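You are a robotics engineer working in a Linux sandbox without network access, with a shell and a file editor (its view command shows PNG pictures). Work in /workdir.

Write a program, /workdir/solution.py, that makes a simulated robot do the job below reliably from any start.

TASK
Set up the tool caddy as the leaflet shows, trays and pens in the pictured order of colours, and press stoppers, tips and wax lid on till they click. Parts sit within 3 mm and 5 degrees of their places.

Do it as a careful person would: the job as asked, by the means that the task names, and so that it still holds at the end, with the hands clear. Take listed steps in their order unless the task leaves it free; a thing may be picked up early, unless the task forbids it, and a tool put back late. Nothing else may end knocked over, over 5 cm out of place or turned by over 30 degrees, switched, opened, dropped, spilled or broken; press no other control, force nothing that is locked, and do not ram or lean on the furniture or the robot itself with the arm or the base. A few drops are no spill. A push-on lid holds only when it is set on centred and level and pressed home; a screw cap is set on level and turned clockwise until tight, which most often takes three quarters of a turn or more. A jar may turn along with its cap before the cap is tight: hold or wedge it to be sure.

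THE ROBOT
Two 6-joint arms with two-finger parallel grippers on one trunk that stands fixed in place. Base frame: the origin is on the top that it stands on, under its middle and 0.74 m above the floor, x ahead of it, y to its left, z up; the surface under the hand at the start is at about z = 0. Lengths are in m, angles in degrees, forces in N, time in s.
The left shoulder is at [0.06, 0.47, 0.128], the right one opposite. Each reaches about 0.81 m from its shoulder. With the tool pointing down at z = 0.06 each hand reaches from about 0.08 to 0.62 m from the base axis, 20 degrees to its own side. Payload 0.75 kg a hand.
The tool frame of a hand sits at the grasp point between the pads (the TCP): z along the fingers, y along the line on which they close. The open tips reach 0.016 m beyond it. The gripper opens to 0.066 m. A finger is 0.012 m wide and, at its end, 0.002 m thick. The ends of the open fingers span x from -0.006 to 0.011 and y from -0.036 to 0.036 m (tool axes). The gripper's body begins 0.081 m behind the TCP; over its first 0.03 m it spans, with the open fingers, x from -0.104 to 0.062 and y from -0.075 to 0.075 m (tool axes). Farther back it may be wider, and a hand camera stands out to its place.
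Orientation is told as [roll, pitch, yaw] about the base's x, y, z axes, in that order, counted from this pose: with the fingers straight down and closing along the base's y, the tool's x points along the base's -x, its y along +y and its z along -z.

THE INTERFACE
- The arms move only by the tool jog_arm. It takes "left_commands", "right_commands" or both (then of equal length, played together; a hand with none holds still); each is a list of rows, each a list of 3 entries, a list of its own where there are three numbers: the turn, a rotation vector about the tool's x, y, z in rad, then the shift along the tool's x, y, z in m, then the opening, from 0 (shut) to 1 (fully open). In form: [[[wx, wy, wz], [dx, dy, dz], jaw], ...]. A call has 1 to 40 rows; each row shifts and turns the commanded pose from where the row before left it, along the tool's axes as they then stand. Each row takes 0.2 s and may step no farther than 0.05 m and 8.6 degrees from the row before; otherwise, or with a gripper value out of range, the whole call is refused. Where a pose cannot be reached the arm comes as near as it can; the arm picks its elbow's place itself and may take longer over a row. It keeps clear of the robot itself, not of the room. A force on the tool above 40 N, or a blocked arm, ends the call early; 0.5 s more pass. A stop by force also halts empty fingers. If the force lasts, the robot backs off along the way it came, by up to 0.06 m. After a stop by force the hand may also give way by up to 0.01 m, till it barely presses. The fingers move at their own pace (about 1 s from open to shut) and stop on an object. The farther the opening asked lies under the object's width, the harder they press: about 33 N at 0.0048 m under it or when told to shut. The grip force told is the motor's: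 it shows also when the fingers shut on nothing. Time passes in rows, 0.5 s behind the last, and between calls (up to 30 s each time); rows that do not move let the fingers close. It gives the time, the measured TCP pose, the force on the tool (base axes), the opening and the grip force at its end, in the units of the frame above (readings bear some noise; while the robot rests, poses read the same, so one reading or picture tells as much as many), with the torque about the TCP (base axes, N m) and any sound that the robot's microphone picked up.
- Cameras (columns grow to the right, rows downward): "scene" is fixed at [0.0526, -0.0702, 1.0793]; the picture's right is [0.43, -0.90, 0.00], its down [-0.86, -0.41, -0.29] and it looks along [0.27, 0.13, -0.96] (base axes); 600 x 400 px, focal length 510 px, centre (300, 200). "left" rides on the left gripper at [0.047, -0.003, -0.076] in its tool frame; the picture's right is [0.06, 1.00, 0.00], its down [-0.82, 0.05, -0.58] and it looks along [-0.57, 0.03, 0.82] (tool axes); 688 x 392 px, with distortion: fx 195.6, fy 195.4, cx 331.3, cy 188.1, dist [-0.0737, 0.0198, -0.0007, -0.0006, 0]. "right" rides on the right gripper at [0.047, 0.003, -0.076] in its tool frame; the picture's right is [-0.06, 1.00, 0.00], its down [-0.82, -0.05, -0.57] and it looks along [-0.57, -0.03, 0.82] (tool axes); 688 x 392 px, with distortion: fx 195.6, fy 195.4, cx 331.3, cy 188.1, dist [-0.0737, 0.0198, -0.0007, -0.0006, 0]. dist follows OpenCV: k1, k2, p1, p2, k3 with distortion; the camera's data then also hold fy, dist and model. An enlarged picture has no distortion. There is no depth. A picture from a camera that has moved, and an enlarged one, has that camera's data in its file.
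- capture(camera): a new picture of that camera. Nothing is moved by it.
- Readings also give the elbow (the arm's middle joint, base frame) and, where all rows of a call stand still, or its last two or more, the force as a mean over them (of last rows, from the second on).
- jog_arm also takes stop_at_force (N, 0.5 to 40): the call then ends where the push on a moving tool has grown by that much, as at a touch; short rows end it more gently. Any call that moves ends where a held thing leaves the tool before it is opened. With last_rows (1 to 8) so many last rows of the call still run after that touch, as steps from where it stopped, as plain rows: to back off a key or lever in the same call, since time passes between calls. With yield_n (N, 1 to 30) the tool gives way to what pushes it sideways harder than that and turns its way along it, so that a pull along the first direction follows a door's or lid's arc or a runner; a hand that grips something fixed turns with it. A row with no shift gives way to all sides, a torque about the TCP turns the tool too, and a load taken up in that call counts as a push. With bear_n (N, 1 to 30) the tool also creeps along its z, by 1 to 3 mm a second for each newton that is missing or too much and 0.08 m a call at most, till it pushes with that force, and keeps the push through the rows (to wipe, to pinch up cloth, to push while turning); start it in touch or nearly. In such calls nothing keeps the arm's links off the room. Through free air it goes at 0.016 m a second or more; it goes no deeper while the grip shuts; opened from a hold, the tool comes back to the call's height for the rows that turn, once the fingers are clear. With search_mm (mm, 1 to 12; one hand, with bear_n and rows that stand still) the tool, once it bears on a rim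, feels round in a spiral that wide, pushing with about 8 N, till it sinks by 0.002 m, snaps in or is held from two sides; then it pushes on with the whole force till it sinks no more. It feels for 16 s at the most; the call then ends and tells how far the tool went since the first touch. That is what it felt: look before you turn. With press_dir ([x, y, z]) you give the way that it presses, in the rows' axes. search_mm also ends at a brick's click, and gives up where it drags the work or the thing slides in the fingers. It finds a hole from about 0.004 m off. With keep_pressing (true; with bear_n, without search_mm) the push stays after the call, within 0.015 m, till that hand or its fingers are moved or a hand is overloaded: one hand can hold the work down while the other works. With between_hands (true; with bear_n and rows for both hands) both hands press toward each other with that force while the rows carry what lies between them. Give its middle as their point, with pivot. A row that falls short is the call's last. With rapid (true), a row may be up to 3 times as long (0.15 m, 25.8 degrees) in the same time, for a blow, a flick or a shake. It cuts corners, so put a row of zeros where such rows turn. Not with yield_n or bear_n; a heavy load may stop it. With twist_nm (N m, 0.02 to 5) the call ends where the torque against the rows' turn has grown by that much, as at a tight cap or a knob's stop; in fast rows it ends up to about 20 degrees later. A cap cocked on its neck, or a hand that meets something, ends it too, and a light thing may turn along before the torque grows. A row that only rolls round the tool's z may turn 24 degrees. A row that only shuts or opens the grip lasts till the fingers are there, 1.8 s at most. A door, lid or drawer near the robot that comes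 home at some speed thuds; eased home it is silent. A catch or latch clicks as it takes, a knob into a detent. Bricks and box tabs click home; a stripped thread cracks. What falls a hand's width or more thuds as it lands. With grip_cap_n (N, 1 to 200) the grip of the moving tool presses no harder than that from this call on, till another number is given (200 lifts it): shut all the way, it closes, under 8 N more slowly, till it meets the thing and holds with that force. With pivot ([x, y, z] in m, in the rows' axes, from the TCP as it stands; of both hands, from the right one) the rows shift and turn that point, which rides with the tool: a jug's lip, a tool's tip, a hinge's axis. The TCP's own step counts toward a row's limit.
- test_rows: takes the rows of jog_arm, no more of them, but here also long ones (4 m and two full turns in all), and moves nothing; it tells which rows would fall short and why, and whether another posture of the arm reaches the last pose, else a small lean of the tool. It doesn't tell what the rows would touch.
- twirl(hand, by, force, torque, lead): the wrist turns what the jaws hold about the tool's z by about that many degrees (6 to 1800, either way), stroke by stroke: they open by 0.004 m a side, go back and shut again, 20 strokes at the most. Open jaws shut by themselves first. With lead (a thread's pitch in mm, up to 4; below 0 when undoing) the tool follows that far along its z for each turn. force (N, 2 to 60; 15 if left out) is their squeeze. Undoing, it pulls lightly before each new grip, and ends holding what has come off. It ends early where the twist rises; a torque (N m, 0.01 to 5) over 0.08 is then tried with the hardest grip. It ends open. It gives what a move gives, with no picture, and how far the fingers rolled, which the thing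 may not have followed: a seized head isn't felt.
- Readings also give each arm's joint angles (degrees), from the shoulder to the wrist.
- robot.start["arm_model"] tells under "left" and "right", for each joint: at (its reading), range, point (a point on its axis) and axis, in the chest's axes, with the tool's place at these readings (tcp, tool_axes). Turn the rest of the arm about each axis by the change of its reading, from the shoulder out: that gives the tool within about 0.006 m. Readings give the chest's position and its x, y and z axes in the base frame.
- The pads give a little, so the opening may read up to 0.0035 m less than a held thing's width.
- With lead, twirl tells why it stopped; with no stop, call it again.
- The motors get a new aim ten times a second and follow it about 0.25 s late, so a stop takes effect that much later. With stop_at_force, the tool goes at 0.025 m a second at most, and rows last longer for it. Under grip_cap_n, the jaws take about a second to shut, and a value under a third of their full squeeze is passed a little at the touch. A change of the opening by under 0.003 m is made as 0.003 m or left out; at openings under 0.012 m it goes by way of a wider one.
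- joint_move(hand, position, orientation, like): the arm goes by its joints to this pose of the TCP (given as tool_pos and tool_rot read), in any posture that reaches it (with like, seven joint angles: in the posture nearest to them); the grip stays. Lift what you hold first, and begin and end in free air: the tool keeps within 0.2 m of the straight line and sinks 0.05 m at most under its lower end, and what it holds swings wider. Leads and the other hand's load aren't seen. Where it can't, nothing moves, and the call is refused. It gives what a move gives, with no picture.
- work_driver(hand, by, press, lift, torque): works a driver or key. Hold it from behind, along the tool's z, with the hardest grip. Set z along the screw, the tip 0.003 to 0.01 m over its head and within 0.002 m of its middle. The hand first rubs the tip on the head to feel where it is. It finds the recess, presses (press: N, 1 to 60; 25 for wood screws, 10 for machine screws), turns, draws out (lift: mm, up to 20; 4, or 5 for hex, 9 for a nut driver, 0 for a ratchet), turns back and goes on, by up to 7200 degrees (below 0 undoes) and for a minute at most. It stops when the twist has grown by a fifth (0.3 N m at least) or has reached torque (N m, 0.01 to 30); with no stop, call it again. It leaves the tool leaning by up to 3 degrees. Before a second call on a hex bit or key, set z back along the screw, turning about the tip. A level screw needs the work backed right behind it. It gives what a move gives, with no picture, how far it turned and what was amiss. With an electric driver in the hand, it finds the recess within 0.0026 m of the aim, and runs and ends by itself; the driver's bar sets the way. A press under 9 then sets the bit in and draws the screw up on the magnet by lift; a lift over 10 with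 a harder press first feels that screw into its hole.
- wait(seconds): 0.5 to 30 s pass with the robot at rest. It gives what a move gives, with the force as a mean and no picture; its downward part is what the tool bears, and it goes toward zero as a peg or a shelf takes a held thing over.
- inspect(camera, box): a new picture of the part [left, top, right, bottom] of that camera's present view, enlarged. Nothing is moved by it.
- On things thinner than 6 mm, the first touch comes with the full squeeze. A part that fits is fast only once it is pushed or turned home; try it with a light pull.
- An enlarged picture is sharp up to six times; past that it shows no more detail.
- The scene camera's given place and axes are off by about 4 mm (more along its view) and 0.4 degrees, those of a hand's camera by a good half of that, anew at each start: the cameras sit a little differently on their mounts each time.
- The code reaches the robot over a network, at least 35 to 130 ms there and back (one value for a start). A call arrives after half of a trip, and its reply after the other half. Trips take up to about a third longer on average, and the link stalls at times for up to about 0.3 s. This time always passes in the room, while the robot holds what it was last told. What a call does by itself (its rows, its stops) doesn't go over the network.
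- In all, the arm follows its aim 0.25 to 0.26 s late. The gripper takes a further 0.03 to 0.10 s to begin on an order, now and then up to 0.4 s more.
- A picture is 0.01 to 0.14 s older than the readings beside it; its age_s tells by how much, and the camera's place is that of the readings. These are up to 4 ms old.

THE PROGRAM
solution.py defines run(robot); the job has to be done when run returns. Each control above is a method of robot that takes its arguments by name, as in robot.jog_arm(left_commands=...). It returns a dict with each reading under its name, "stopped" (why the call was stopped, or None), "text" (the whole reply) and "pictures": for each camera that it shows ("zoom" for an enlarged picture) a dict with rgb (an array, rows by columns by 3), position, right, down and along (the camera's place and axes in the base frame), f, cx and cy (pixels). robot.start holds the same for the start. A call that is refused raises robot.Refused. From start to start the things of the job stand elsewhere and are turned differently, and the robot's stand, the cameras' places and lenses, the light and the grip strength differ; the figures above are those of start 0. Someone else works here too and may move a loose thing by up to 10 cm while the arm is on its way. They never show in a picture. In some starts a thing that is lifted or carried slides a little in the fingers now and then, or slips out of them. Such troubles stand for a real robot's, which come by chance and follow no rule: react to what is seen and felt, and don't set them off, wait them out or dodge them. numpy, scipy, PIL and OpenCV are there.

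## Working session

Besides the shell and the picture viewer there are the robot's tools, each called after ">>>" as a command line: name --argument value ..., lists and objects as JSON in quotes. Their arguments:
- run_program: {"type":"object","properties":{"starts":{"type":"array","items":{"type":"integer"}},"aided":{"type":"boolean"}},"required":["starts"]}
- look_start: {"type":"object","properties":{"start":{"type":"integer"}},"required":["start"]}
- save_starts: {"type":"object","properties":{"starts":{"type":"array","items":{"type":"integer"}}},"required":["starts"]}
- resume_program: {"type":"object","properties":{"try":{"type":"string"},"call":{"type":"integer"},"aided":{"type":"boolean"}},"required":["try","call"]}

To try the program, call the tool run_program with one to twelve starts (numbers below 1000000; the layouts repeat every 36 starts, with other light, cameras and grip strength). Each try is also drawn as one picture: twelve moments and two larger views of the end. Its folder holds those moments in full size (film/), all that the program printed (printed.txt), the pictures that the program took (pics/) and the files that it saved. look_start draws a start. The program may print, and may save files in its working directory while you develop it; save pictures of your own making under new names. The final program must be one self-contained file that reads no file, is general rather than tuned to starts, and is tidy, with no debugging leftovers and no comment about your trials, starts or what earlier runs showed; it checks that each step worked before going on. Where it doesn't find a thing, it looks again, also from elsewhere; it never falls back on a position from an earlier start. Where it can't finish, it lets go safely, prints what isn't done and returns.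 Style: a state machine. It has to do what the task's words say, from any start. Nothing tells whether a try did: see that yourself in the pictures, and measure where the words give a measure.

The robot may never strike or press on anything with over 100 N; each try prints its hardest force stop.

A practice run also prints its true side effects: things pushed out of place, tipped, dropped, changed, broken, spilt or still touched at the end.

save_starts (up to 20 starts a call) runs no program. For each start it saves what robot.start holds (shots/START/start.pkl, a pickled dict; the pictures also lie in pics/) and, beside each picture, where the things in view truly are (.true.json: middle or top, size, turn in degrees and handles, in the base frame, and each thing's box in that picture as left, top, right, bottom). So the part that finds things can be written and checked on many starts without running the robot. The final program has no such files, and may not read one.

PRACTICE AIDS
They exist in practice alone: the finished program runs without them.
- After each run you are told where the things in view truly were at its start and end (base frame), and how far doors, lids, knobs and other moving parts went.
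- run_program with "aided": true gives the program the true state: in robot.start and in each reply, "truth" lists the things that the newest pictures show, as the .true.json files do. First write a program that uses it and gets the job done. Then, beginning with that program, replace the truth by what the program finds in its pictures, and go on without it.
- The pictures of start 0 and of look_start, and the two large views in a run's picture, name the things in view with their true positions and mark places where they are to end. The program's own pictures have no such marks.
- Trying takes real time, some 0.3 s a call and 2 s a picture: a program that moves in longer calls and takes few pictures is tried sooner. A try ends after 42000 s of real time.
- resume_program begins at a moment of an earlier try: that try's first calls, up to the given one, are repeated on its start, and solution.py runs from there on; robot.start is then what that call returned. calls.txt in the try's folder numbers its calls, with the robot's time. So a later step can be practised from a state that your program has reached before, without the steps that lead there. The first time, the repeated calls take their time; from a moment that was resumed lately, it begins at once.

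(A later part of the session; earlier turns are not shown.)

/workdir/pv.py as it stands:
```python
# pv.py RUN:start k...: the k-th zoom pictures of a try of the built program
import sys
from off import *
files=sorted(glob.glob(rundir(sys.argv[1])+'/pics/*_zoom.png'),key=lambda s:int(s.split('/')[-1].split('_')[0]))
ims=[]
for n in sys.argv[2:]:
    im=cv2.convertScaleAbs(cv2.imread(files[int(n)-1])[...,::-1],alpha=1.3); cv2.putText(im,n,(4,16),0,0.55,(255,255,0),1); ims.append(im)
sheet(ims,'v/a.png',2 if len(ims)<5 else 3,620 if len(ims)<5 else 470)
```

View /workdir/v/ends.png

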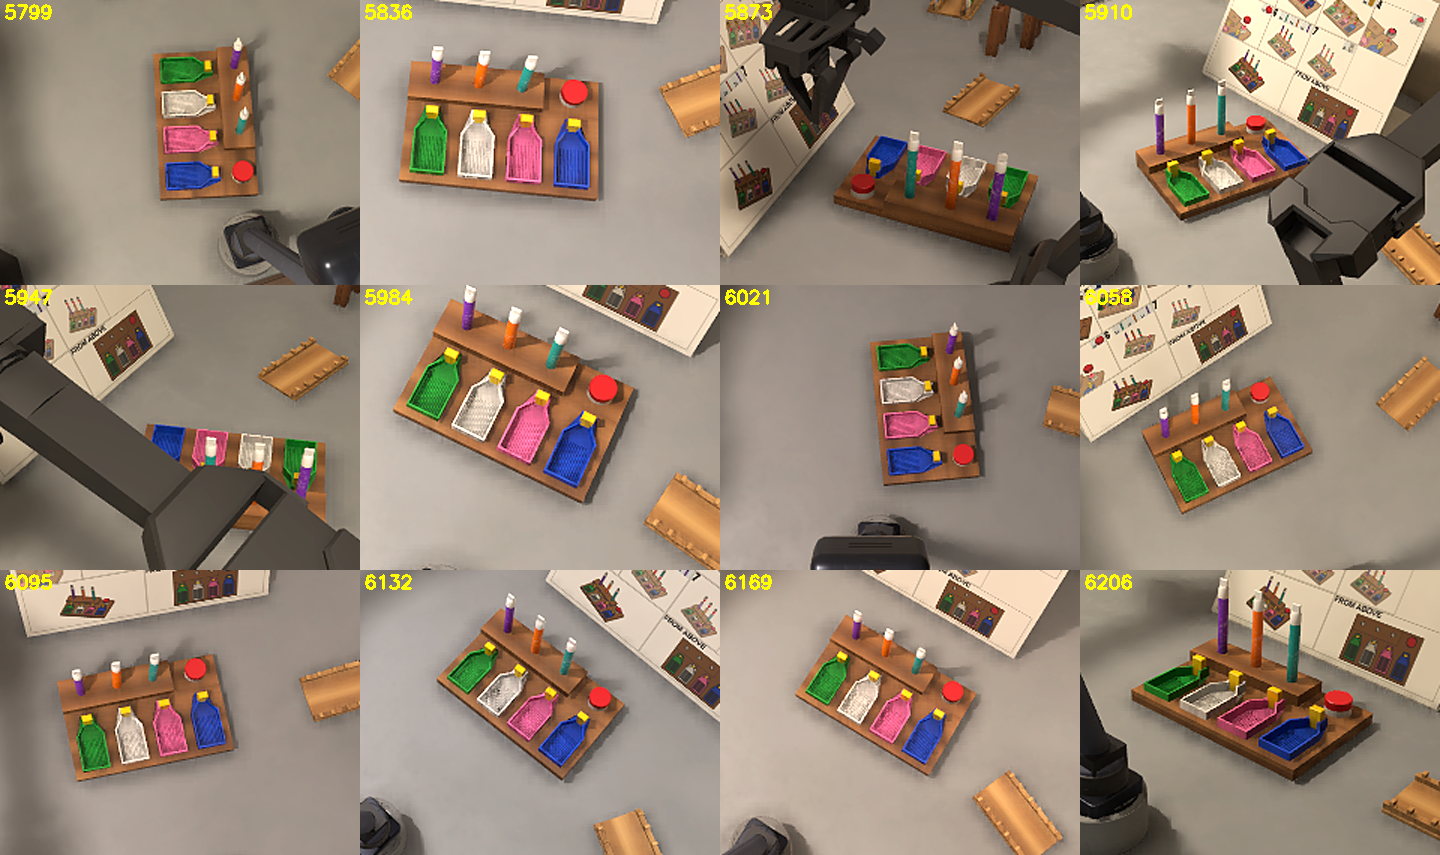

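>>> run_program --starts '[6243,6280,6317,6354,6391,6428,6465,6539,6576,6613,6650,6687]'

```text
start 6243: the program ran to its end; ended at 1055 s after 633 calls; force stops 0; side effects: none; picture: runs/074_start6243/film.png
truly, at the start (base frame, m): tool caddy middle [0.349, 0.023, 0.017], turned -95.0 degrees; spouted tray middle [0.427, 0.316, 0.009], turned -153.0 degrees; spouted tray middle [0.321, 0.247, 0.009], turned 156.0 degrees; spouted tray middle [0.256, 0.368, 0.009], turned -80.0 degrees; spouted tray middle [0.302, 0.495, 0.009], turned -36.0 degrees; resin pen middle [0.349, -0.349, 0.019], turned -84.0 degrees; resin pen middle [0.339, -0.252, 0.019], turned -84.0 degrees; resin pen middle [0.344, -0.301, 0.019], turned -84.0 degrees; wax pot middle [0.181, 0.123, 0.011], turned 65.0 degrees; spout stopper middle [0.45, 0.423, 0.005], turned 102.0 degrees; spout stopper middle [0.083, 0.111, 0.005], turned -35.0 degrees; spout stopper middle [0.444, 0.206, 0.005], turned -123.0 degrees; spout stopper middle [0.204, 0.271, 0.005], turned 135.0 degrees; placer tip middle [0.18, -0.062, 0.007], turned 144.0 degrees; placer tip middle [0.531, -0.207, 0.007], turned 179.0 degrees; placer tip middle [0.531, -0.279, 0.007], turned 31.0 degrees
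truly, at the end (base frame, m): tool caddy middle [0.349, 0.023, 0.017], turned -95.0 degrees; spouted tray middle [0.332, 0.121, 0.021], turned -95.0 degrees; spouted tray middle [0.327, 0.057, 0.021], turned -95.0 degrees; spouted tray middle [0.321, -0.007, 0.021], turned -95.0 degrees; spouted tray middle [0.315, -0.071, 0.021], turned -95.0 degrees; resin pen middle [0.416, 0.113, 0.068], turned 110.0 degrees; resin pen middle [0.41, 0.054, 0.068], turned 121.0 degrees; resin pen middle [0.404, -0.006, 0.068], turned 89.0 degrees; wax pot middle [0.398, -0.077, 0.023], turned 106.0 degrees; spout stopper middle [0.352, -0.074, 0.029], turned 85.0 degrees; spout stopper middle [0.369, 0.118, 0.029], turned 85.0 degrees; spout stopper middle [0.358, -0.01, 0.029], turned 84.0 degrees; spout stopper middle [0.364, 0.053, 0.029], turned 85.0 degrees; placer tip middle [0.41, 0.054, 0.129], turned -95.0 degrees; placer tip middle [0.416, 0.113, 0.129], turned 85.0 degrees; placer tip middle [0.404, -0.006, 0.129], turned -93.0 degrees
The caddy is set up.

start 6280: the program ran to its end; ended at 911 s after 572 calls; force stops 0; side effects: none; picture: runs/074_start6280/film.png
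truly, at the start (base frame, m): tool caddy middle [0.34, -0.045, 0.017], turned -94.0 degrees; spouted tray middle [0.512, 0.319, 0.009], turned 73.0 degrees; spouted tray middle [0.319, 0.214, 0.009], turned 80.0 degrees; spouted tray middle [0.419, 0.458, 0.009], turned -33.0 degrees; spouted tray middle [0.131, 0.069, 0.009], turned -129.0 degrees; resin pen middle [0.23, -0.35, 0.019], turned -73.0 degrees; resin pen middle [0.201, -0.256, 0.019], turned -73.0 degrees; resin pen middle [0.216, -0.304, 0.019], turned -73.0 degrees; wax pot middle [0.469, -0.169, 0.011], turned 89.0 degrees; spout stopper middle [0.434, 0.158, 0.005], turned 123.0 degrees; spout stopper middle [0.347, 0.161, 0.005], turned 90.0 degrees; spout stopper middle [0.314, 0.318, 0.005], turned -85.0 degrees; spout stopper middle [0.216, 0.337, 0.005], turned 23.0 degrees; placer tip middle [0.216, -0.154, 0.007], turned -175.0 degrees; placer tip middle [0.383, -0.25, 0.007], turned -179.0 degrees; placer tip middle [0.331, -0.268, 0.007], turned -112.0 degrees
truly, at the end (base frame, m): tool caddy middle [0.34, -0.045, 0.017], turned -94.0 degrees; spouted tray middle [0.321, 0.053, 0.021], turned -94.0 degrees; spouted tray middle [0.317, -0.011, 0.021], turned -94.0 degrees; spouted tray middle [0.313, -0.074, 0.021], turned -94.0 degrees; spouted tray middle [0.308, -0.139, 0.021], turned -94.0 degrees; resin pen middle [0.404, 0.047, 0.068], turned 57.0 degrees; resin pen middle [0.4, -0.013, 0.068], turned 77.0 degrees; resin pen middle [0.397, -0.073, 0.068], turned -178.0 degrees; wax pot middle [0.393, -0.144, 0.023], turned -70.0 degrees; spout stopper middle [0.358, 0.05, 0.029], turned 86.0 degrees; spout stopper middle [0.354, -0.014, 0.029], turned 86.0 degrees; spout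 stopper middle [0.345, -0.141, 0.029], turned 86.0 degrees; spout stopper middle [0.35, -0.077, 0.029], turned 86.0 degrees; placer tip middle [0.401, -0.013, 0.129], turned -94.0 degrees; placer tip middle [0.404, 0.047, 0.129], turned -95.0 degrees; placer tip middle [0.397, -0.073, 0.129], turned -94.0 degrees
wax pot: it has moved
The caddy is set up.

start 6317: the program ran to its end; ended at 1076 s after 621 calls; force stops 0; side effects: none; picture: runs/074_start6317/film.png
truly, at the start (base frame, m): tool caddy middle [0.2, -0.035, 0.017], turned 180.0 degrees; spouted tray middle [0.394, 0.284, 0.009], turned -99.0 degrees; spouted tray middle [0.413, 0.192, 0.009], turned -93.0 degrees; spouted tray middle [0.251, 0.264, 0.009], turned 89.0 degrees; spouted tray middle [0.31, 0.11, 0.009], turned -105.0 degrees; resin pen middle [0.31, -0.416, 0.019], turned -108.0 degrees; resin pen middle [0.341, -0.323, 0.019], turned -108.0 degrees; resin pen middle [0.325, -0.371, 0.019], turned -108.0 degrees; wax pot middle [0.432, -0.196, 0.011], turned 141.0 degrees; spout stopper middle [0.366, 0.347, 0.005], turned 56.0 degrees; spout stopper middle [0.37, 0.031, 0.005], turned -88.0 degrees; spout stopper middle [0.42, 0.131, 0.005], turned -48.0 degrees; spout stopper middle [0.417, 0.083, 0.005], turned -4.0 degrees; placer tip middle [0.438, -0.011, 0.007], turned -12.0 degrees; placer tip middle [0.597, -0.291, 0.007], turned -105.0 degrees; wax pot lid middle [0.441, -0.127, 0.006], turned 179.0 degrees
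truly, at the end (base frame, m): tool caddy middle [0.2, -0.035, 0.017], turned 180.0 degrees; spouted tray middle [0.296, -0.01, 0.021], turned -180.0 degrees; spouted tray middle [0.232, -0.009, 0.021], turned 179.0 degrees; spouted tray middle [0.169, -0.009, 0.021], turned -180.0 degrees; spouted tray middle [0.105, -0.009, 0.021], turned 180.0 degrees; resin pen middle [0.296, -0.094, 0.068], turned -95.0 degrees; resin pen middle [0.236, -0.093, 0.068], turned -84.0 degrees; resin pen middle [0.176, -0.094, 0.068], turned 25.0 degrees; wax pot middle [0.104, -0.093, 0.023], turned -10.0 degrees; spout stopper middle [0.105, -0.046, 0.029], turned 180.0 degrees; spout stopper middle [0.232, -0.046, 0.029], turned 0.0 degrees; spout stopper middle [0.169, -0.046, 0.029], turned 0.0 degrees; spout stopper middle [0.296, -0.047, 0.029], turned 180.0 degrees; placer tip middle [0.176, -0.094, 0.129], turned -179.0 degrees; placer tip middle [0.236, -0.093, 0.129], turned 0.0 degrees; placer tip middle [0.296, -0.094, 0.129], turned 179.0 degrees
The caddy is set up.

start 6354: the program ran to its end; ended at 1054 s after 642 calls; force stops 0; side effects: none; picture: runs/074_start6354/film.png
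truly, at the start (base frame, m): tool caddy middle [0.299, -0.049, 0.017], turned -9.0 degrees; spouted tray middle [0.189, 0.332, 0.009], turned 18.0 degrees; spouted tray middle [0.497, 0.375, 0.009], turned 131.0 degrees; spouted tray middle [0.282, 0.342, 0.009], turned -9.0 degrees; spouted tray middle [0.319, 0.158, 0.009], turned 13.0 degrees; resin pen middle [0.225, -0.383, 0.019], turned -89.0 degrees; resin pen middle [0.224, -0.285, 0.019], turned -89.0 degrees; resin pen middle [0.225, -0.335, 0.019], turned -89.0 degrees; wax pot middle [0.194, -0.208, 0.011], turned -84.0 degrees; spout stopper middle [0.468, 0.257, 0.005], turned 145.0 degrees; spout stopper middle [0.154, 0.118, 0.005], turned 80.0 degrees; spout stopper middle [0.499, 0.107, 0.005], turned -141.0 degrees; spout stopper middle [0.403, 0.157, 0.005], turned -87.0 degrees; placer tip middle [0.501, -0.113, 0.007], turned -68.0 degrees; placer tip middle [0.483, -0.158, 0.007], turned 128.0 degrees; placer tip middle [0.438, -0.255, 0.007], turned -9.0 degrees
truly, at the end (base frame, m): tool caddy middle [0.298, -0.047, 0.017], turned -9.0 degrees; spouted tray middle [0.2, -0.059, 0.021], turned -9.0 degrees; spouted tray middle [0.262, -0.068, 0.021], turned -8.0 degrees; spouted tray middle [0.326, -0.078, 0.021], turned -9.0 degrees; spouted tray middle [0.389, -0.087, 0.021], turned -9.0 degrees; resin pen middle [0.213, 0.025, 0.068], turned -154.0 degrees; resin pen middle [0.271, 0.016, 0.068], turned -110.0 degrees; resin pen middle [0.331, 0.007, 0.068], turned -141.0 degrees; wax pot middle [0.402, -0.004, 0.023], turned 122.0 degrees; spout stopper middle [0.206, -0.022, 0.029], turned -8.0 degrees; spout stopper middle [0.395, -0.05, 0.029], turned -9.0 degrees; spout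 stopper middle [0.268, -0.031, 0.029], turned -8.0 degrees; spout stopper middle [0.332, -0.041, 0.029], turned -8.0 degrees; placer tip middle [0.213, 0.025, 0.129], turned -9.0 degrees; placer tip middle [0.331, 0.007, 0.129], turned 170.0 degrees; placer tip middle [0.271, 0.016, 0.129], turned 173.0 degrees
stopper of the pink tray: it has moved
The caddy is set up.

start 6391: the program ran to its end; ended at 1065 s after 644 calls; force stops 0; side effects: none; picture: runs/074_start6391/film.png
truly, at the start (base frame, m): tool caddy middle [0.33, -0.02, 0.017], turned -90.0 degrees; spouted tray middle [0.14, 0.117, 0.009], turned 33.0 degrees; spouted tray middle [0.318, 0.259, 0.009], turned 120.0 degrees; spouted tray middle [0.442, 0.318, 0.009], turned 92.0 degrees; spouted tray middle [0.143, -0.048, 0.009], turned 102.0 degrees; resin pen middle [0.307, -0.369, 0.019], turned -90.0 degrees; resin pen middle [0.307, -0.271, 0.019], turned -90.0 degrees; resin pen middle [0.307, -0.321, 0.019], turned -90.0 degrees; wax pot middle [0.319, -0.21, 0.011], turned -110.0 degrees; spout stopper middle [0.408, 0.443, 0.005], turned -65.0 degrees; spout stopper middle [0.341, 0.348, 0.005], turned 46.0 degrees; spout stopper middle [0.535, 0.373, 0.005], turned -92.0 degrees; spout stopper middle [0.227, 0.145, 0.005], turned -170.0 degrees; placer tip middle [0.173, -0.204, 0.007], turned -62.0 degrees; placer tip middle [0.473, -0.36, 0.007], turned -53.0 degrees; placer tip middle [0.394, -0.436, 0.007], turned -146.0 degrees
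truly, at the end (base frame, m): tool caddy middle [0.33, -0.02, 0.017], turned -90.0 degrees; spouted tray middle [0.305, 0.076, 0.021], turned -90.0 degrees; spouted tray middle [0.304, 0.012, 0.021], turned -90.0 degrees; spouted tray middle [0.305, -0.052, 0.021], turned -90.0 degrees; spouted tray middle [0.304, -0.116, 0.021], turned -90.0 degrees; resin pen middle [0.388, 0.076, 0.068], turned 96.0 degrees; resin pen middle [0.388, 0.016, 0.068], turned 125.0 degrees; resin pen middle [0.388, -0.044, 0.068], turned 76.0 degrees; wax pot middle [0.388, -0.117, 0.023], turned -36.0 degrees; spout stopper middle [0.341, -0.116, 0.029], turned 90.0 degrees; spout stopper middle [0.342, -0.053, 0.029], turned 89.0 degrees; spout stopper middle [0.341, 0.012, 0.029], turned 90.0 degrees; spout stopper middle [0.342, 0.075, 0.029], turned 90.0 degrees; placer tip middle [0.388, -0.044, 0.129], turned -91.0 degrees; placer tip middle [0.388, 0.076, 0.129], turned -90.0 degrees; placer tip middle [0.388, 0.016, 0.129], turned 88.0 degrees
stopper of the white tray: it has moved
The caddy is set up.

start 6428: the program ran to its end; ended at 975 s after 601 calls; force stops 0; side effects: none; picture: runs/074_start6428/film.png
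truly, at the start (base frame, m): tool caddy middle [0.33, -0.02, 0.017], turned -90.0 degrees; spouted tray middle [0.072, 0.117, 0.009], turned 35.0 degrees; spouted tray middle [0.184, 0.071, 0.009], turned 149.0 degrees; spouted tray middle [0.377, 0.395, 0.009], turned -36.0 degrees; spouted tray middle [0.277, 0.231, 0.009], turned 107.0 degrees; resin pen middle [0.213, -0.346, 0.019], turned -107.0 degrees; resin pen middle [0.242, -0.252, 0.019], turned -107.0 degrees; resin pen middle [0.227, -0.3, 0.019], turned -107.0 degrees; wax pot middle [0.109, -0.092, 0.011], turned 74.0 degrees; spout stopper middle [0.467, 0.35, 0.005], turned -56.0 degrees; spout stopper middle [0.409, 0.201, 0.005], turned -73.0 degrees; spout stopper middle [0.173, 0.248, 0.005], turned 124.0 degrees; placer tip middle [0.187, -0.093, 0.007], turned -176.0 degrees; placer tip middle [0.419, -0.332, 0.007], turned 162.0 degrees; placer tip middle [0.246, -0.477, 0.007], turned 19.0 degrees; wax pot lid middle [0.425, -0.199, 0.006], turned -15.0 degrees
truly, at the end (base frame, m): tool caddy middle [0.33, -0.02, 0.017], turned -90.0 degrees; spouted tray middle [0.304, 0.076, 0.021], turned -90.0 degrees; spouted tray middle [0.304, 0.012, 0.021], turned -90.0 degrees; spouted tray middle [0.305, -0.052, 0.021], turned -90.0 degrees; spouted tray middle [0.304, -0.116, 0.021], turned -90.0 degrees; resin pen middle [0.388, 0.076, 0.068], turned 108.0 degrees; resin pen middle [0.389, 0.016, 0.068], turned 82.0 degrees; resin pen middle [0.388, -0.044, 0.068], turned 51.0 degrees; wax pot middle [0.388, -0.116, 0.023], turned -47.0 degrees; spout stopper middle [0.341, 0.076, 0.029], turned 90.0 degrees; spout stopper middle [0.341, -0.116, 0.029], turned 90.0 degrees; spout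 stopper middle [0.341, 0.012, 0.029], turned 90.0 degrees; spout stopper middle [0.342, -0.051, 0.029], turned 90.0 degrees; placer tip middle [0.389, 0.016, 0.129], turned -91.0 degrees; placer tip middle [0.388, -0.044, 0.129], turned -91.0 degrees; placer tip middle [0.246, -0.477, 0.007], turned 19.0 degrees
stopper of the pink tray: it has moved
tip of the purple pen: no grasp takes it to its place
tip of the purple pen: no grasp takes it to its place
tip of the purple pen: no grasp takes it to its place
tip of the purple pen: no grasp takes it to its place
tip of the purple pen: no grasp takes it to its place
tip of the purple pen: no grasp takes it to its place
tip of the purple pen: no grasp takes it to its place
tip of the purple pen: no grasp takes it to its place
tip of the purple pen: no grasp takes it to its place
tip of the purple pen: no grasp takes it to its place
tip of the purple pen: no grasp takes it to its place
tip of the purple pen: no grasp takes it to its place
Not done: tip of the purple pen

start 6465: the program ran to its end; ended at 985 s after 598 calls; force stops 0; side effects: none; picture: runs/074_start6465/film.png
truly, at the start (base frame, m): tool caddy middle [0.234, -0.029, 0.017], turned -89.0 degrees; spouted tray middle [0.236, 0.231, 0.009], turned -101.0 degrees; spouted tray middle [0.389, 0.176, 0.009], turned 72.0 degrees; spouted tray middle [0.285, 0.347, 0.009], turned -55.0 degrees; spouted tray middle [0.082, 0.153, 0.009], turned -175.0 degrees; resin pen middle [0.287, -0.411, 0.019], turned -96.0 degrees; resin pen middle [0.298, -0.314, 0.019], turned -96.0 degrees; resin pen middle [0.292, -0.363, 0.019], turned -96.0 degrees; wax pot middle [0.369, -0.172, 0.011], turned -140.0 degrees; spout stopper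 middle [0.37, 0.338, 0.005], turned 74.0 degrees; spout stopper middle [0.392, 0.285, 0.005], turned -36.0 degrees; spout stopper middle [0.54, 0.334, 0.005], turned -60.0 degrees; spout stopper middle [0.507, 0.252, 0.005], turned -87.0 degrees; placer tip middle [0.306, -0.207, 0.007], turned 156.0 degrees; placer tip middle [0.399, -0.314, 0.007], turned 131.0 degrees; placer tip middle [0.157, -0.238, 0.007], turned 105.0 degrees
truly, at the end (base frame, m): tool caddy middle [0.234, -0.029, 0.017], turned -89.0 degrees; spouted tray middle [0.206, 0.066, 0.021], turned -88.0 degrees; spouted tray middle [0.207, 0.003, 0.021], turned -89.0 degrees; spouted tray middle [0.209, -0.061, 0.021], turned -89.0 degrees; spouted tray middle [0.21, -0.125, 0.021], turned -89.0 degrees; resin pen middle [0.29, 0.068, 0.068], turned 106.0 degrees; resin pen middle [0.291, 0.009, 0.068], turned -114.0 degrees; resin pen middle [0.293, -0.052, 0.068], turned 156.0 degrees; wax pot middle [0.294, -0.123, 0.023], turned 69.0 degrees; spout stopper middle [0.247, -0.124, 0.029], turned 91.0 degrees; spout stopper middle [0.244, 0.004, 0.029], turned -88.0 degrees; spout stopper middle [0.243, 0.067, 0.029], turned -88.0 degrees; spout stopper middle [0.246, -0.06, 0.029], turned 91.0 degrees; placer tip middle [0.293, -0.051, 0.129], turned -89.0 degrees; placer tip middle [0.29, 0.068, 0.129], turned 92.0 degrees; placer tip middle [0.291, 0.009, 0.129], turned -88.0 degrees
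pink tray: it has moved
The caddy is set up.

start 6539: the program ran to its end; ended at 920 s after 580 calls; force stops 0; side effects: none; picture: runs/074_start6539/film.png
truly, at the start (base frame, m): tool caddy middle [0.333, 0.081, 0.017], turned -88.0 degrees; spouted tray middle [0.149, 0.237, 0.009], turned 115.0 degrees; spouted tray middle [0.489, 0.325, 0.009], turned 50.0 degrees; spouted tray middle [0.224, 0.535, 0.009], turned -50.0 degrees; spouted tray middle [0.334, 0.288, 0.009], turned -64.0 degrees; resin pen middle [0.406, -0.236, 0.019], turned -58.0 degrees; resin pen middle [0.354, -0.153, 0.019], turned -58.0 degrees; resin pen middle [0.381, -0.195, 0.019], turned -58.0 degrees; wax pot middle [0.199, 0.023, 0.011], turned -134.0 degrees; spout stopper middle [0.509, 0.413, 0.005], turned -28.0 degrees; spout stopper middle [0.466, 0.096, 0.005], turned 101.0 degrees; spout stopper middle [0.47, 0.48, 0.005], turned -123.0 degrees; spout stopper middle [0.196, 0.373, 0.005], turned 32.0 degrees; placer tip middle [0.119, 0.079, 0.007], turned 9.0 degrees; placer tip middle [0.198, -0.209, 0.007], turned 122.0 degrees; placer tip middle [0.162, -0.292, 0.007], turned -120.0 degrees
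truly, at the end (base frame, m): tool caddy middle [0.333, 0.081, 0.017], turned -88.0 degrees; spouted tray middle [0.303, 0.175, 0.021], turned -88.0 degrees; spouted tray middle [0.306, 0.111, 0.021], turned -88.0 degrees; spouted tray middle [0.309, 0.048, 0.021], turned -88.0 degrees; spouted tray middle [0.311, -0.016, 0.021], turned -88.0 degrees; resin pen middle [0.387, 0.18, 0.068], turned 142.0 degrees; resin pen middle [0.39, 0.119, 0.068], turned -167.0 degrees; resin pen middle [0.392, 0.059, 0.068], turned 87.0 degrees; wax pot middle [0.395, -0.012, 0.023], turned -15.0 degrees; spout stopper middle [0.348, -0.014, 0.029], turned 92.0 degrees; spout stopper middle [0.34, 0.177, 0.029], turned 92.0 degrees; spout stopper middle [0.343, 0.113, 0.029], turned -88.0 degrees; spout stopper middle [0.346, 0.05, 0.029], turned 93.0 degrees; placer tip middle [0.392, 0.059, 0.129], turned 93.0 degrees; placer tip middle [0.39, 0.119, 0.129], turned 93.0 degrees; placer tip middle [0.387, 0.18, 0.129], turned 92.0 degrees
The caddy is set up.

start 6576: the program ran to its end; ended at 1112 s after 686 calls; force stops 0; side effects: none; picture: runs/074_start6576/film.png
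truly, at the start (base frame, m): tool caddy middle [0.33, -0.02, 0.017], turned -90.0 degrees; spouted tray middle [0.501, 0.326, 0.009], turned -115.0 degrees; spouted tray middle [0.144, -0.015, 0.009], turned -173.0 degrees; spouted tray middle [0.142, 0.307, 0.009], turned 40.0 degrees; spouted tray middle [0.245, 0.214, 0.009], turned -11.0 degrees; resin pen middle [0.2, -0.379, 0.019], turned -120.0 degrees; resin pen middle [0.249, -0.295, 0.019], turned -120.0 degrees; resin pen middle [0.224, -0.338, 0.019], turned -120.0 degrees; wax pot middle [0.474, -0.105, 0.011], turned 117.0 degrees; spout stopper middle [0.466, 0.405, 0.005], turned -145.0 degrees; spout stopper middle [0.349, 0.331, 0.005], turned -64.0 degrees; spout stopper middle [0.31, 0.216, 0.005], turned 165.0 degrees; spout stopper middle [0.358, 0.182, 0.005], turned -33.0 degrees; placer tip middle [0.213, -0.046, 0.007], turned 62.0 degrees; placer tip middle [0.408, -0.407, 0.007], turned 77.0 degrees; placer tip middle [0.472, -0.263, 0.007], turned -111.0 degrees
truly, at the end (base frame, m): tool caddy middle [0.33, -0.02, 0.017], turned -90.0 degrees; spouted tray middle [0.305, 0.076, 0.021], turned -90.0 degrees; spouted tray middle [0.304, 0.012, 0.021], turned -90.0 degrees; spouted tray middle [0.303, -0.052, 0.021], turned -90.0 degrees; spouted tray middle [0.304, -0.116, 0.021], turned -91.0 degrees; resin pen middle [0.388, 0.076, 0.068], turned -153.0 degrees; resin pen middle [0.388, 0.016, 0.068], turned 175.0 degrees; resin pen middle [0.388, -0.044, 0.068], turned 48.0 degrees; wax pot middle [0.388, -0.115, 0.023], turned -24.0 degrees; spout stopper middle [0.341, 0.012, 0.029], turned 90.0 degrees; spout stopper middle [0.341, -0.116, 0.029], turned 90.0 degrees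; spout stopper middle [0.34, -0.052, 0.029], turned 90.0 degrees; spout stopper middle [0.342, 0.076, 0.029], turned 90.0 degrees; placer tip middle [0.388, -0.044, 0.129], turned -89.0 degrees; placer tip middle [0.389, 0.016, 0.129], turned -90.0 degrees; placer tip middle [0.388, 0.076, 0.129], turned -91.0 degrees
The caddy is set up.

start 6613: the program ran to its end; ended at 1028 s after 641 calls; force stops 0; side effects: none; picture: runs/074_start6613/film.png
truly, at the start (base frame, m): tool caddy middle [0.271, -0.004, 0.017], turned -163.0 degrees; spouted tray middle [0.162, 0.279, 0.009], turned 65.0 degrees; spouted tray middle [0.389, 0.235, 0.009], turned 178.0 degrees; spouted tray middle [0.215, 0.395, 0.009], turned -12.0 degrees; spouted tray middle [0.3, 0.175, 0.009], turned -105.0 degrees; resin pen middle [0.291, -0.392, 0.019], turned -87.0 degrees; resin pen middle [0.287, -0.294, 0.019], turned -87.0 degrees; resin pen middle [0.289, -0.344, 0.019], turned -87.0 degrees; wax pot middle [0.299, -0.202, 0.011], turned -111.0 degrees; spout stopper middle [0.139, 0.146, 0.005], turned 0.0 degrees; spout stopper middle [0.465, 0.307, 0.005], turned 64.0 degrees; spout stopper middle [0.446, 0.119, 0.005], turned 175.0 degrees; spout stopper middle [0.407, 0.327, 0.005], turned 31.0 degrees; placer tip middle [0.166, -0.225, 0.007], turned -7.0 degrees; placer tip middle [0.455, -0.245, 0.007], turned -41.0 degrees; placer tip middle [0.493, -0.37, 0.007], turned -162.0 degrees
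truly, at the end (base frame, m): tool caddy middle [0.271, -0.005, 0.017], turned -163.0 degrees; spouted tray middle [0.356, 0.048, 0.021], turned -164.0 degrees; spouted tray middle [0.294, 0.029, 0.021], turned -163.0 degrees; spouted tray middle [0.234, 0.011, 0.021], turned -163.0 degrees; spouted tray middle [0.172, -0.008, 0.021], turned -163.0 degrees; resin pen middle [0.38, -0.033, 0.068], turned -155.0 degrees; resin pen middle [0.322, -0.05, 0.068], turned -171.0 degrees; resin pen middle [0.265, -0.068, 0.068], turned -145.0 degrees; wax pot middle [0.197, -0.088, 0.023], turned -66.0 degrees; spout stopper middle [0.245, -0.024, 0.029], turned -163.0 degrees; spout stopper middle [0.366, 0.012, 0.029], turned -163.0 degrees; spout stopper middle [0.305, -0.006, 0.029], turned 17.0 degrees; spout stopper middle [0.183, -0.043, 0.029], turned -163.0 degrees; placer tip middle [0.265, -0.068, 0.129], turned -164.0 degrees; placer tip middle [0.38, -0.033, 0.129], turned 17.0 degrees; placer tip middle [0.322, -0.05, 0.129], turned -164.0 degrees
tip of the teal pen: no grasp takes it to its place
tip of the teal pen: no grasp takes it to its place
tip of the teal pen: no grasp takes it to its place
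tip of the teal pen: no grasp takes it to its place
tip of the teal pen: no grasp takes it to its place
tip of the teal pen: no grasp takes it to its place
The caddy is set up.

start 6650: the program ran to its end; ended at 1138 s after 699 calls; force stops 0; side effects: none; picture: runs/074_start6650/film.png
truly, at the start (base frame, m): tool caddy middle [0.33, -0.02, 0.017], turned -90.0 degrees; spouted tray middle [0.242, 0.435, 0.009], turned -62.0 degrees; spouted tray middle [0.371, 0.165, 0.009], turned -88.0 degrees; spouted tray middle [0.182, 0.284, 0.009], turned 60.0 degrees; spouted tray middle [0.37, 0.297, 0.009], turned 92.0 degrees; resin pen middle [0.306, -0.329, 0.019], turned -109.0 degrees; resin pen middle [0.339, -0.237, 0.019], turned -109.0 degrees; resin pen middle [0.322, -0.284, 0.019], turned -109.0 degrees; wax pot middle [0.179, -0.113, 0.011], turned -179.0 degrees; spout stopper middle [0.499, 0.272, 0.005], turned -128.0 degrees; spout stopper middle [0.617, 0.297, 0.005], turned -105.0 degrees; spout stopper middle [0.212, 0.175, 0.005], turned 101.0 degrees; spout stopper middle [0.448, 0.375, 0.005], turned 74.0 degrees; placer tip middle [0.446, -0.043, 0.007], turned 177.0 degrees; placer tip middle [0.228, -0.434, 0.007], turned -164.0 degrees; placer tip middle [0.49, -0.245, 0.007], turned 79.0 degrees
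truly, at the end (base frame, m): tool caddy middle [0.33, -0.02, 0.017], turned -90.0 degrees; spouted tray middle [0.303, 0.076, 0.021], turned -89.0 degrees; spouted tray middle [0.304, 0.012, 0.021], turned -90.0 degrees; spouted tray middle [0.303, -0.052, 0.021], turned -89.0 degrees; spouted tray middle [0.303, -0.116, 0.021], turned -89.0 degrees; resin pen middle [0.387, 0.077, 0.068], turned 173.0 degrees; resin pen middle [0.387, 0.016, 0.068], turned 81.0 degrees; resin pen middle [0.388, -0.044, 0.068], turned 63.0 degrees; wax pot middle [0.389, -0.116, 0.023], turned -153.0 degrees; spout stopper middle [0.34, -0.051, 0.029], turned 90.0 degrees; spout stopper middle [0.341, 0.012, 0.029], turned 90.0 degrees; spout stopper middle [0.34, 0.076, 0.029], turned 91.0 degrees; spout stopper middle [0.34, -0.115, 0.029], turned 90.0 degrees; placer tip middle [0.388, 0.016, 0.129], turned -90.0 degrees; placer tip middle [0.388, -0.044, 0.129], turned 90.0 degrees; placer tip middle [0.387, 0.077, 0.129], turned -90.0 degrees
The caddy is set up.

start 6687: the program ran to its end; ended at 972 s after 595 calls; force stops 0; side effects: none; picture: runs/074_start6687/film.png
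truly, at the start (base frame, m): tool caddy middle [0.33, -0.02, 0.017], turned -90.0 degrees; spouted tray middle [0.186, 0.079, 0.009], turned 23.0 degrees; spouted tray middle [0.43, 0.275, 0.009], turned -141.0 degrees; spouted tray middle [0.563, 0.349, 0.009], turned 100.0 degrees; spouted tray middle [0.269, 0.391, 0.009], turned -170.0 degrees; resin pen middle [0.307, -0.369, 0.019], turned -90.0 degrees; resin pen middle [0.307, -0.271, 0.019], turned -90.0 degrees; resin pen middle [0.307, -0.321, 0.019], turned -90.0 degrees; wax pot middle [0.462, -0.155, 0.011], turned 84.0 degrees; spout stopper middle [0.335, 0.171, 0.005], turned 35.0 degrees; spout stopper middle [0.199, 0.178, 0.005], turned -66.0 degrees; spout stopper middle [0.428, 0.135, 0.005], turned 74.0 degrees; spout stopper middle [0.271, 0.159, 0.005], turned -51.0 degrees; placer tip middle [0.453, 0.035, 0.007], turned 65.0 degrees; placer tip middle [0.449, -0.428, 0.007], turned -82.0 degrees; placer tip middle [0.214, -0.248, 0.007], turned -158.0 degrees
truly, at the end (base frame, m): tool caddy middle [0.33, -0.02, 0.017], turned -90.0 degrees; spouted tray middle [0.305, 0.076, 0.021], turned -90.0 degrees; spouted tray middle [0.305, 0.013, 0.021], turned -90.0 degrees; spouted tray middle [0.305, -0.052, 0.021], turned -90.0 degrees; spouted tray middle [0.305, -0.115, 0.021], turned -90.0 degrees; resin pen middle [0.388, 0.077, 0.068], turned 110.0 degrees; resin pen middle [0.389, 0.016, 0.068], turned -138.0 degrees; resin pen middle [0.388, -0.044, 0.068], turned 100.0 degrees; wax pot middle [0.388, -0.116, 0.023], turned -98.0 degrees; spout stopper middle [0.342, 0.076, 0.029], turned 90.0 degrees; spout stopper middle [0.342, -0.052, 0.029], turned 90.0 degrees; spout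 stopper middle [0.342, -0.115, 0.029], turned 90.0 degrees; spout stopper middle [0.342, 0.013, 0.029], turned 90.0 degrees; placer tip middle [0.388, -0.044, 0.129], turned 91.0 degrees; placer tip middle [0.388, 0.077, 0.129], turned -90.0 degrees; placer tip middle [0.389, 0.016, 0.13], turned -90.0 degrees
The caddy is set up.
```

```bash
cd /workdir && n=$(ls runs/073_start5947/pics/*_zoom.png | wc -l) && python pv.py 73:5947 $((n-1)) $n
```

```text
(no output)
```

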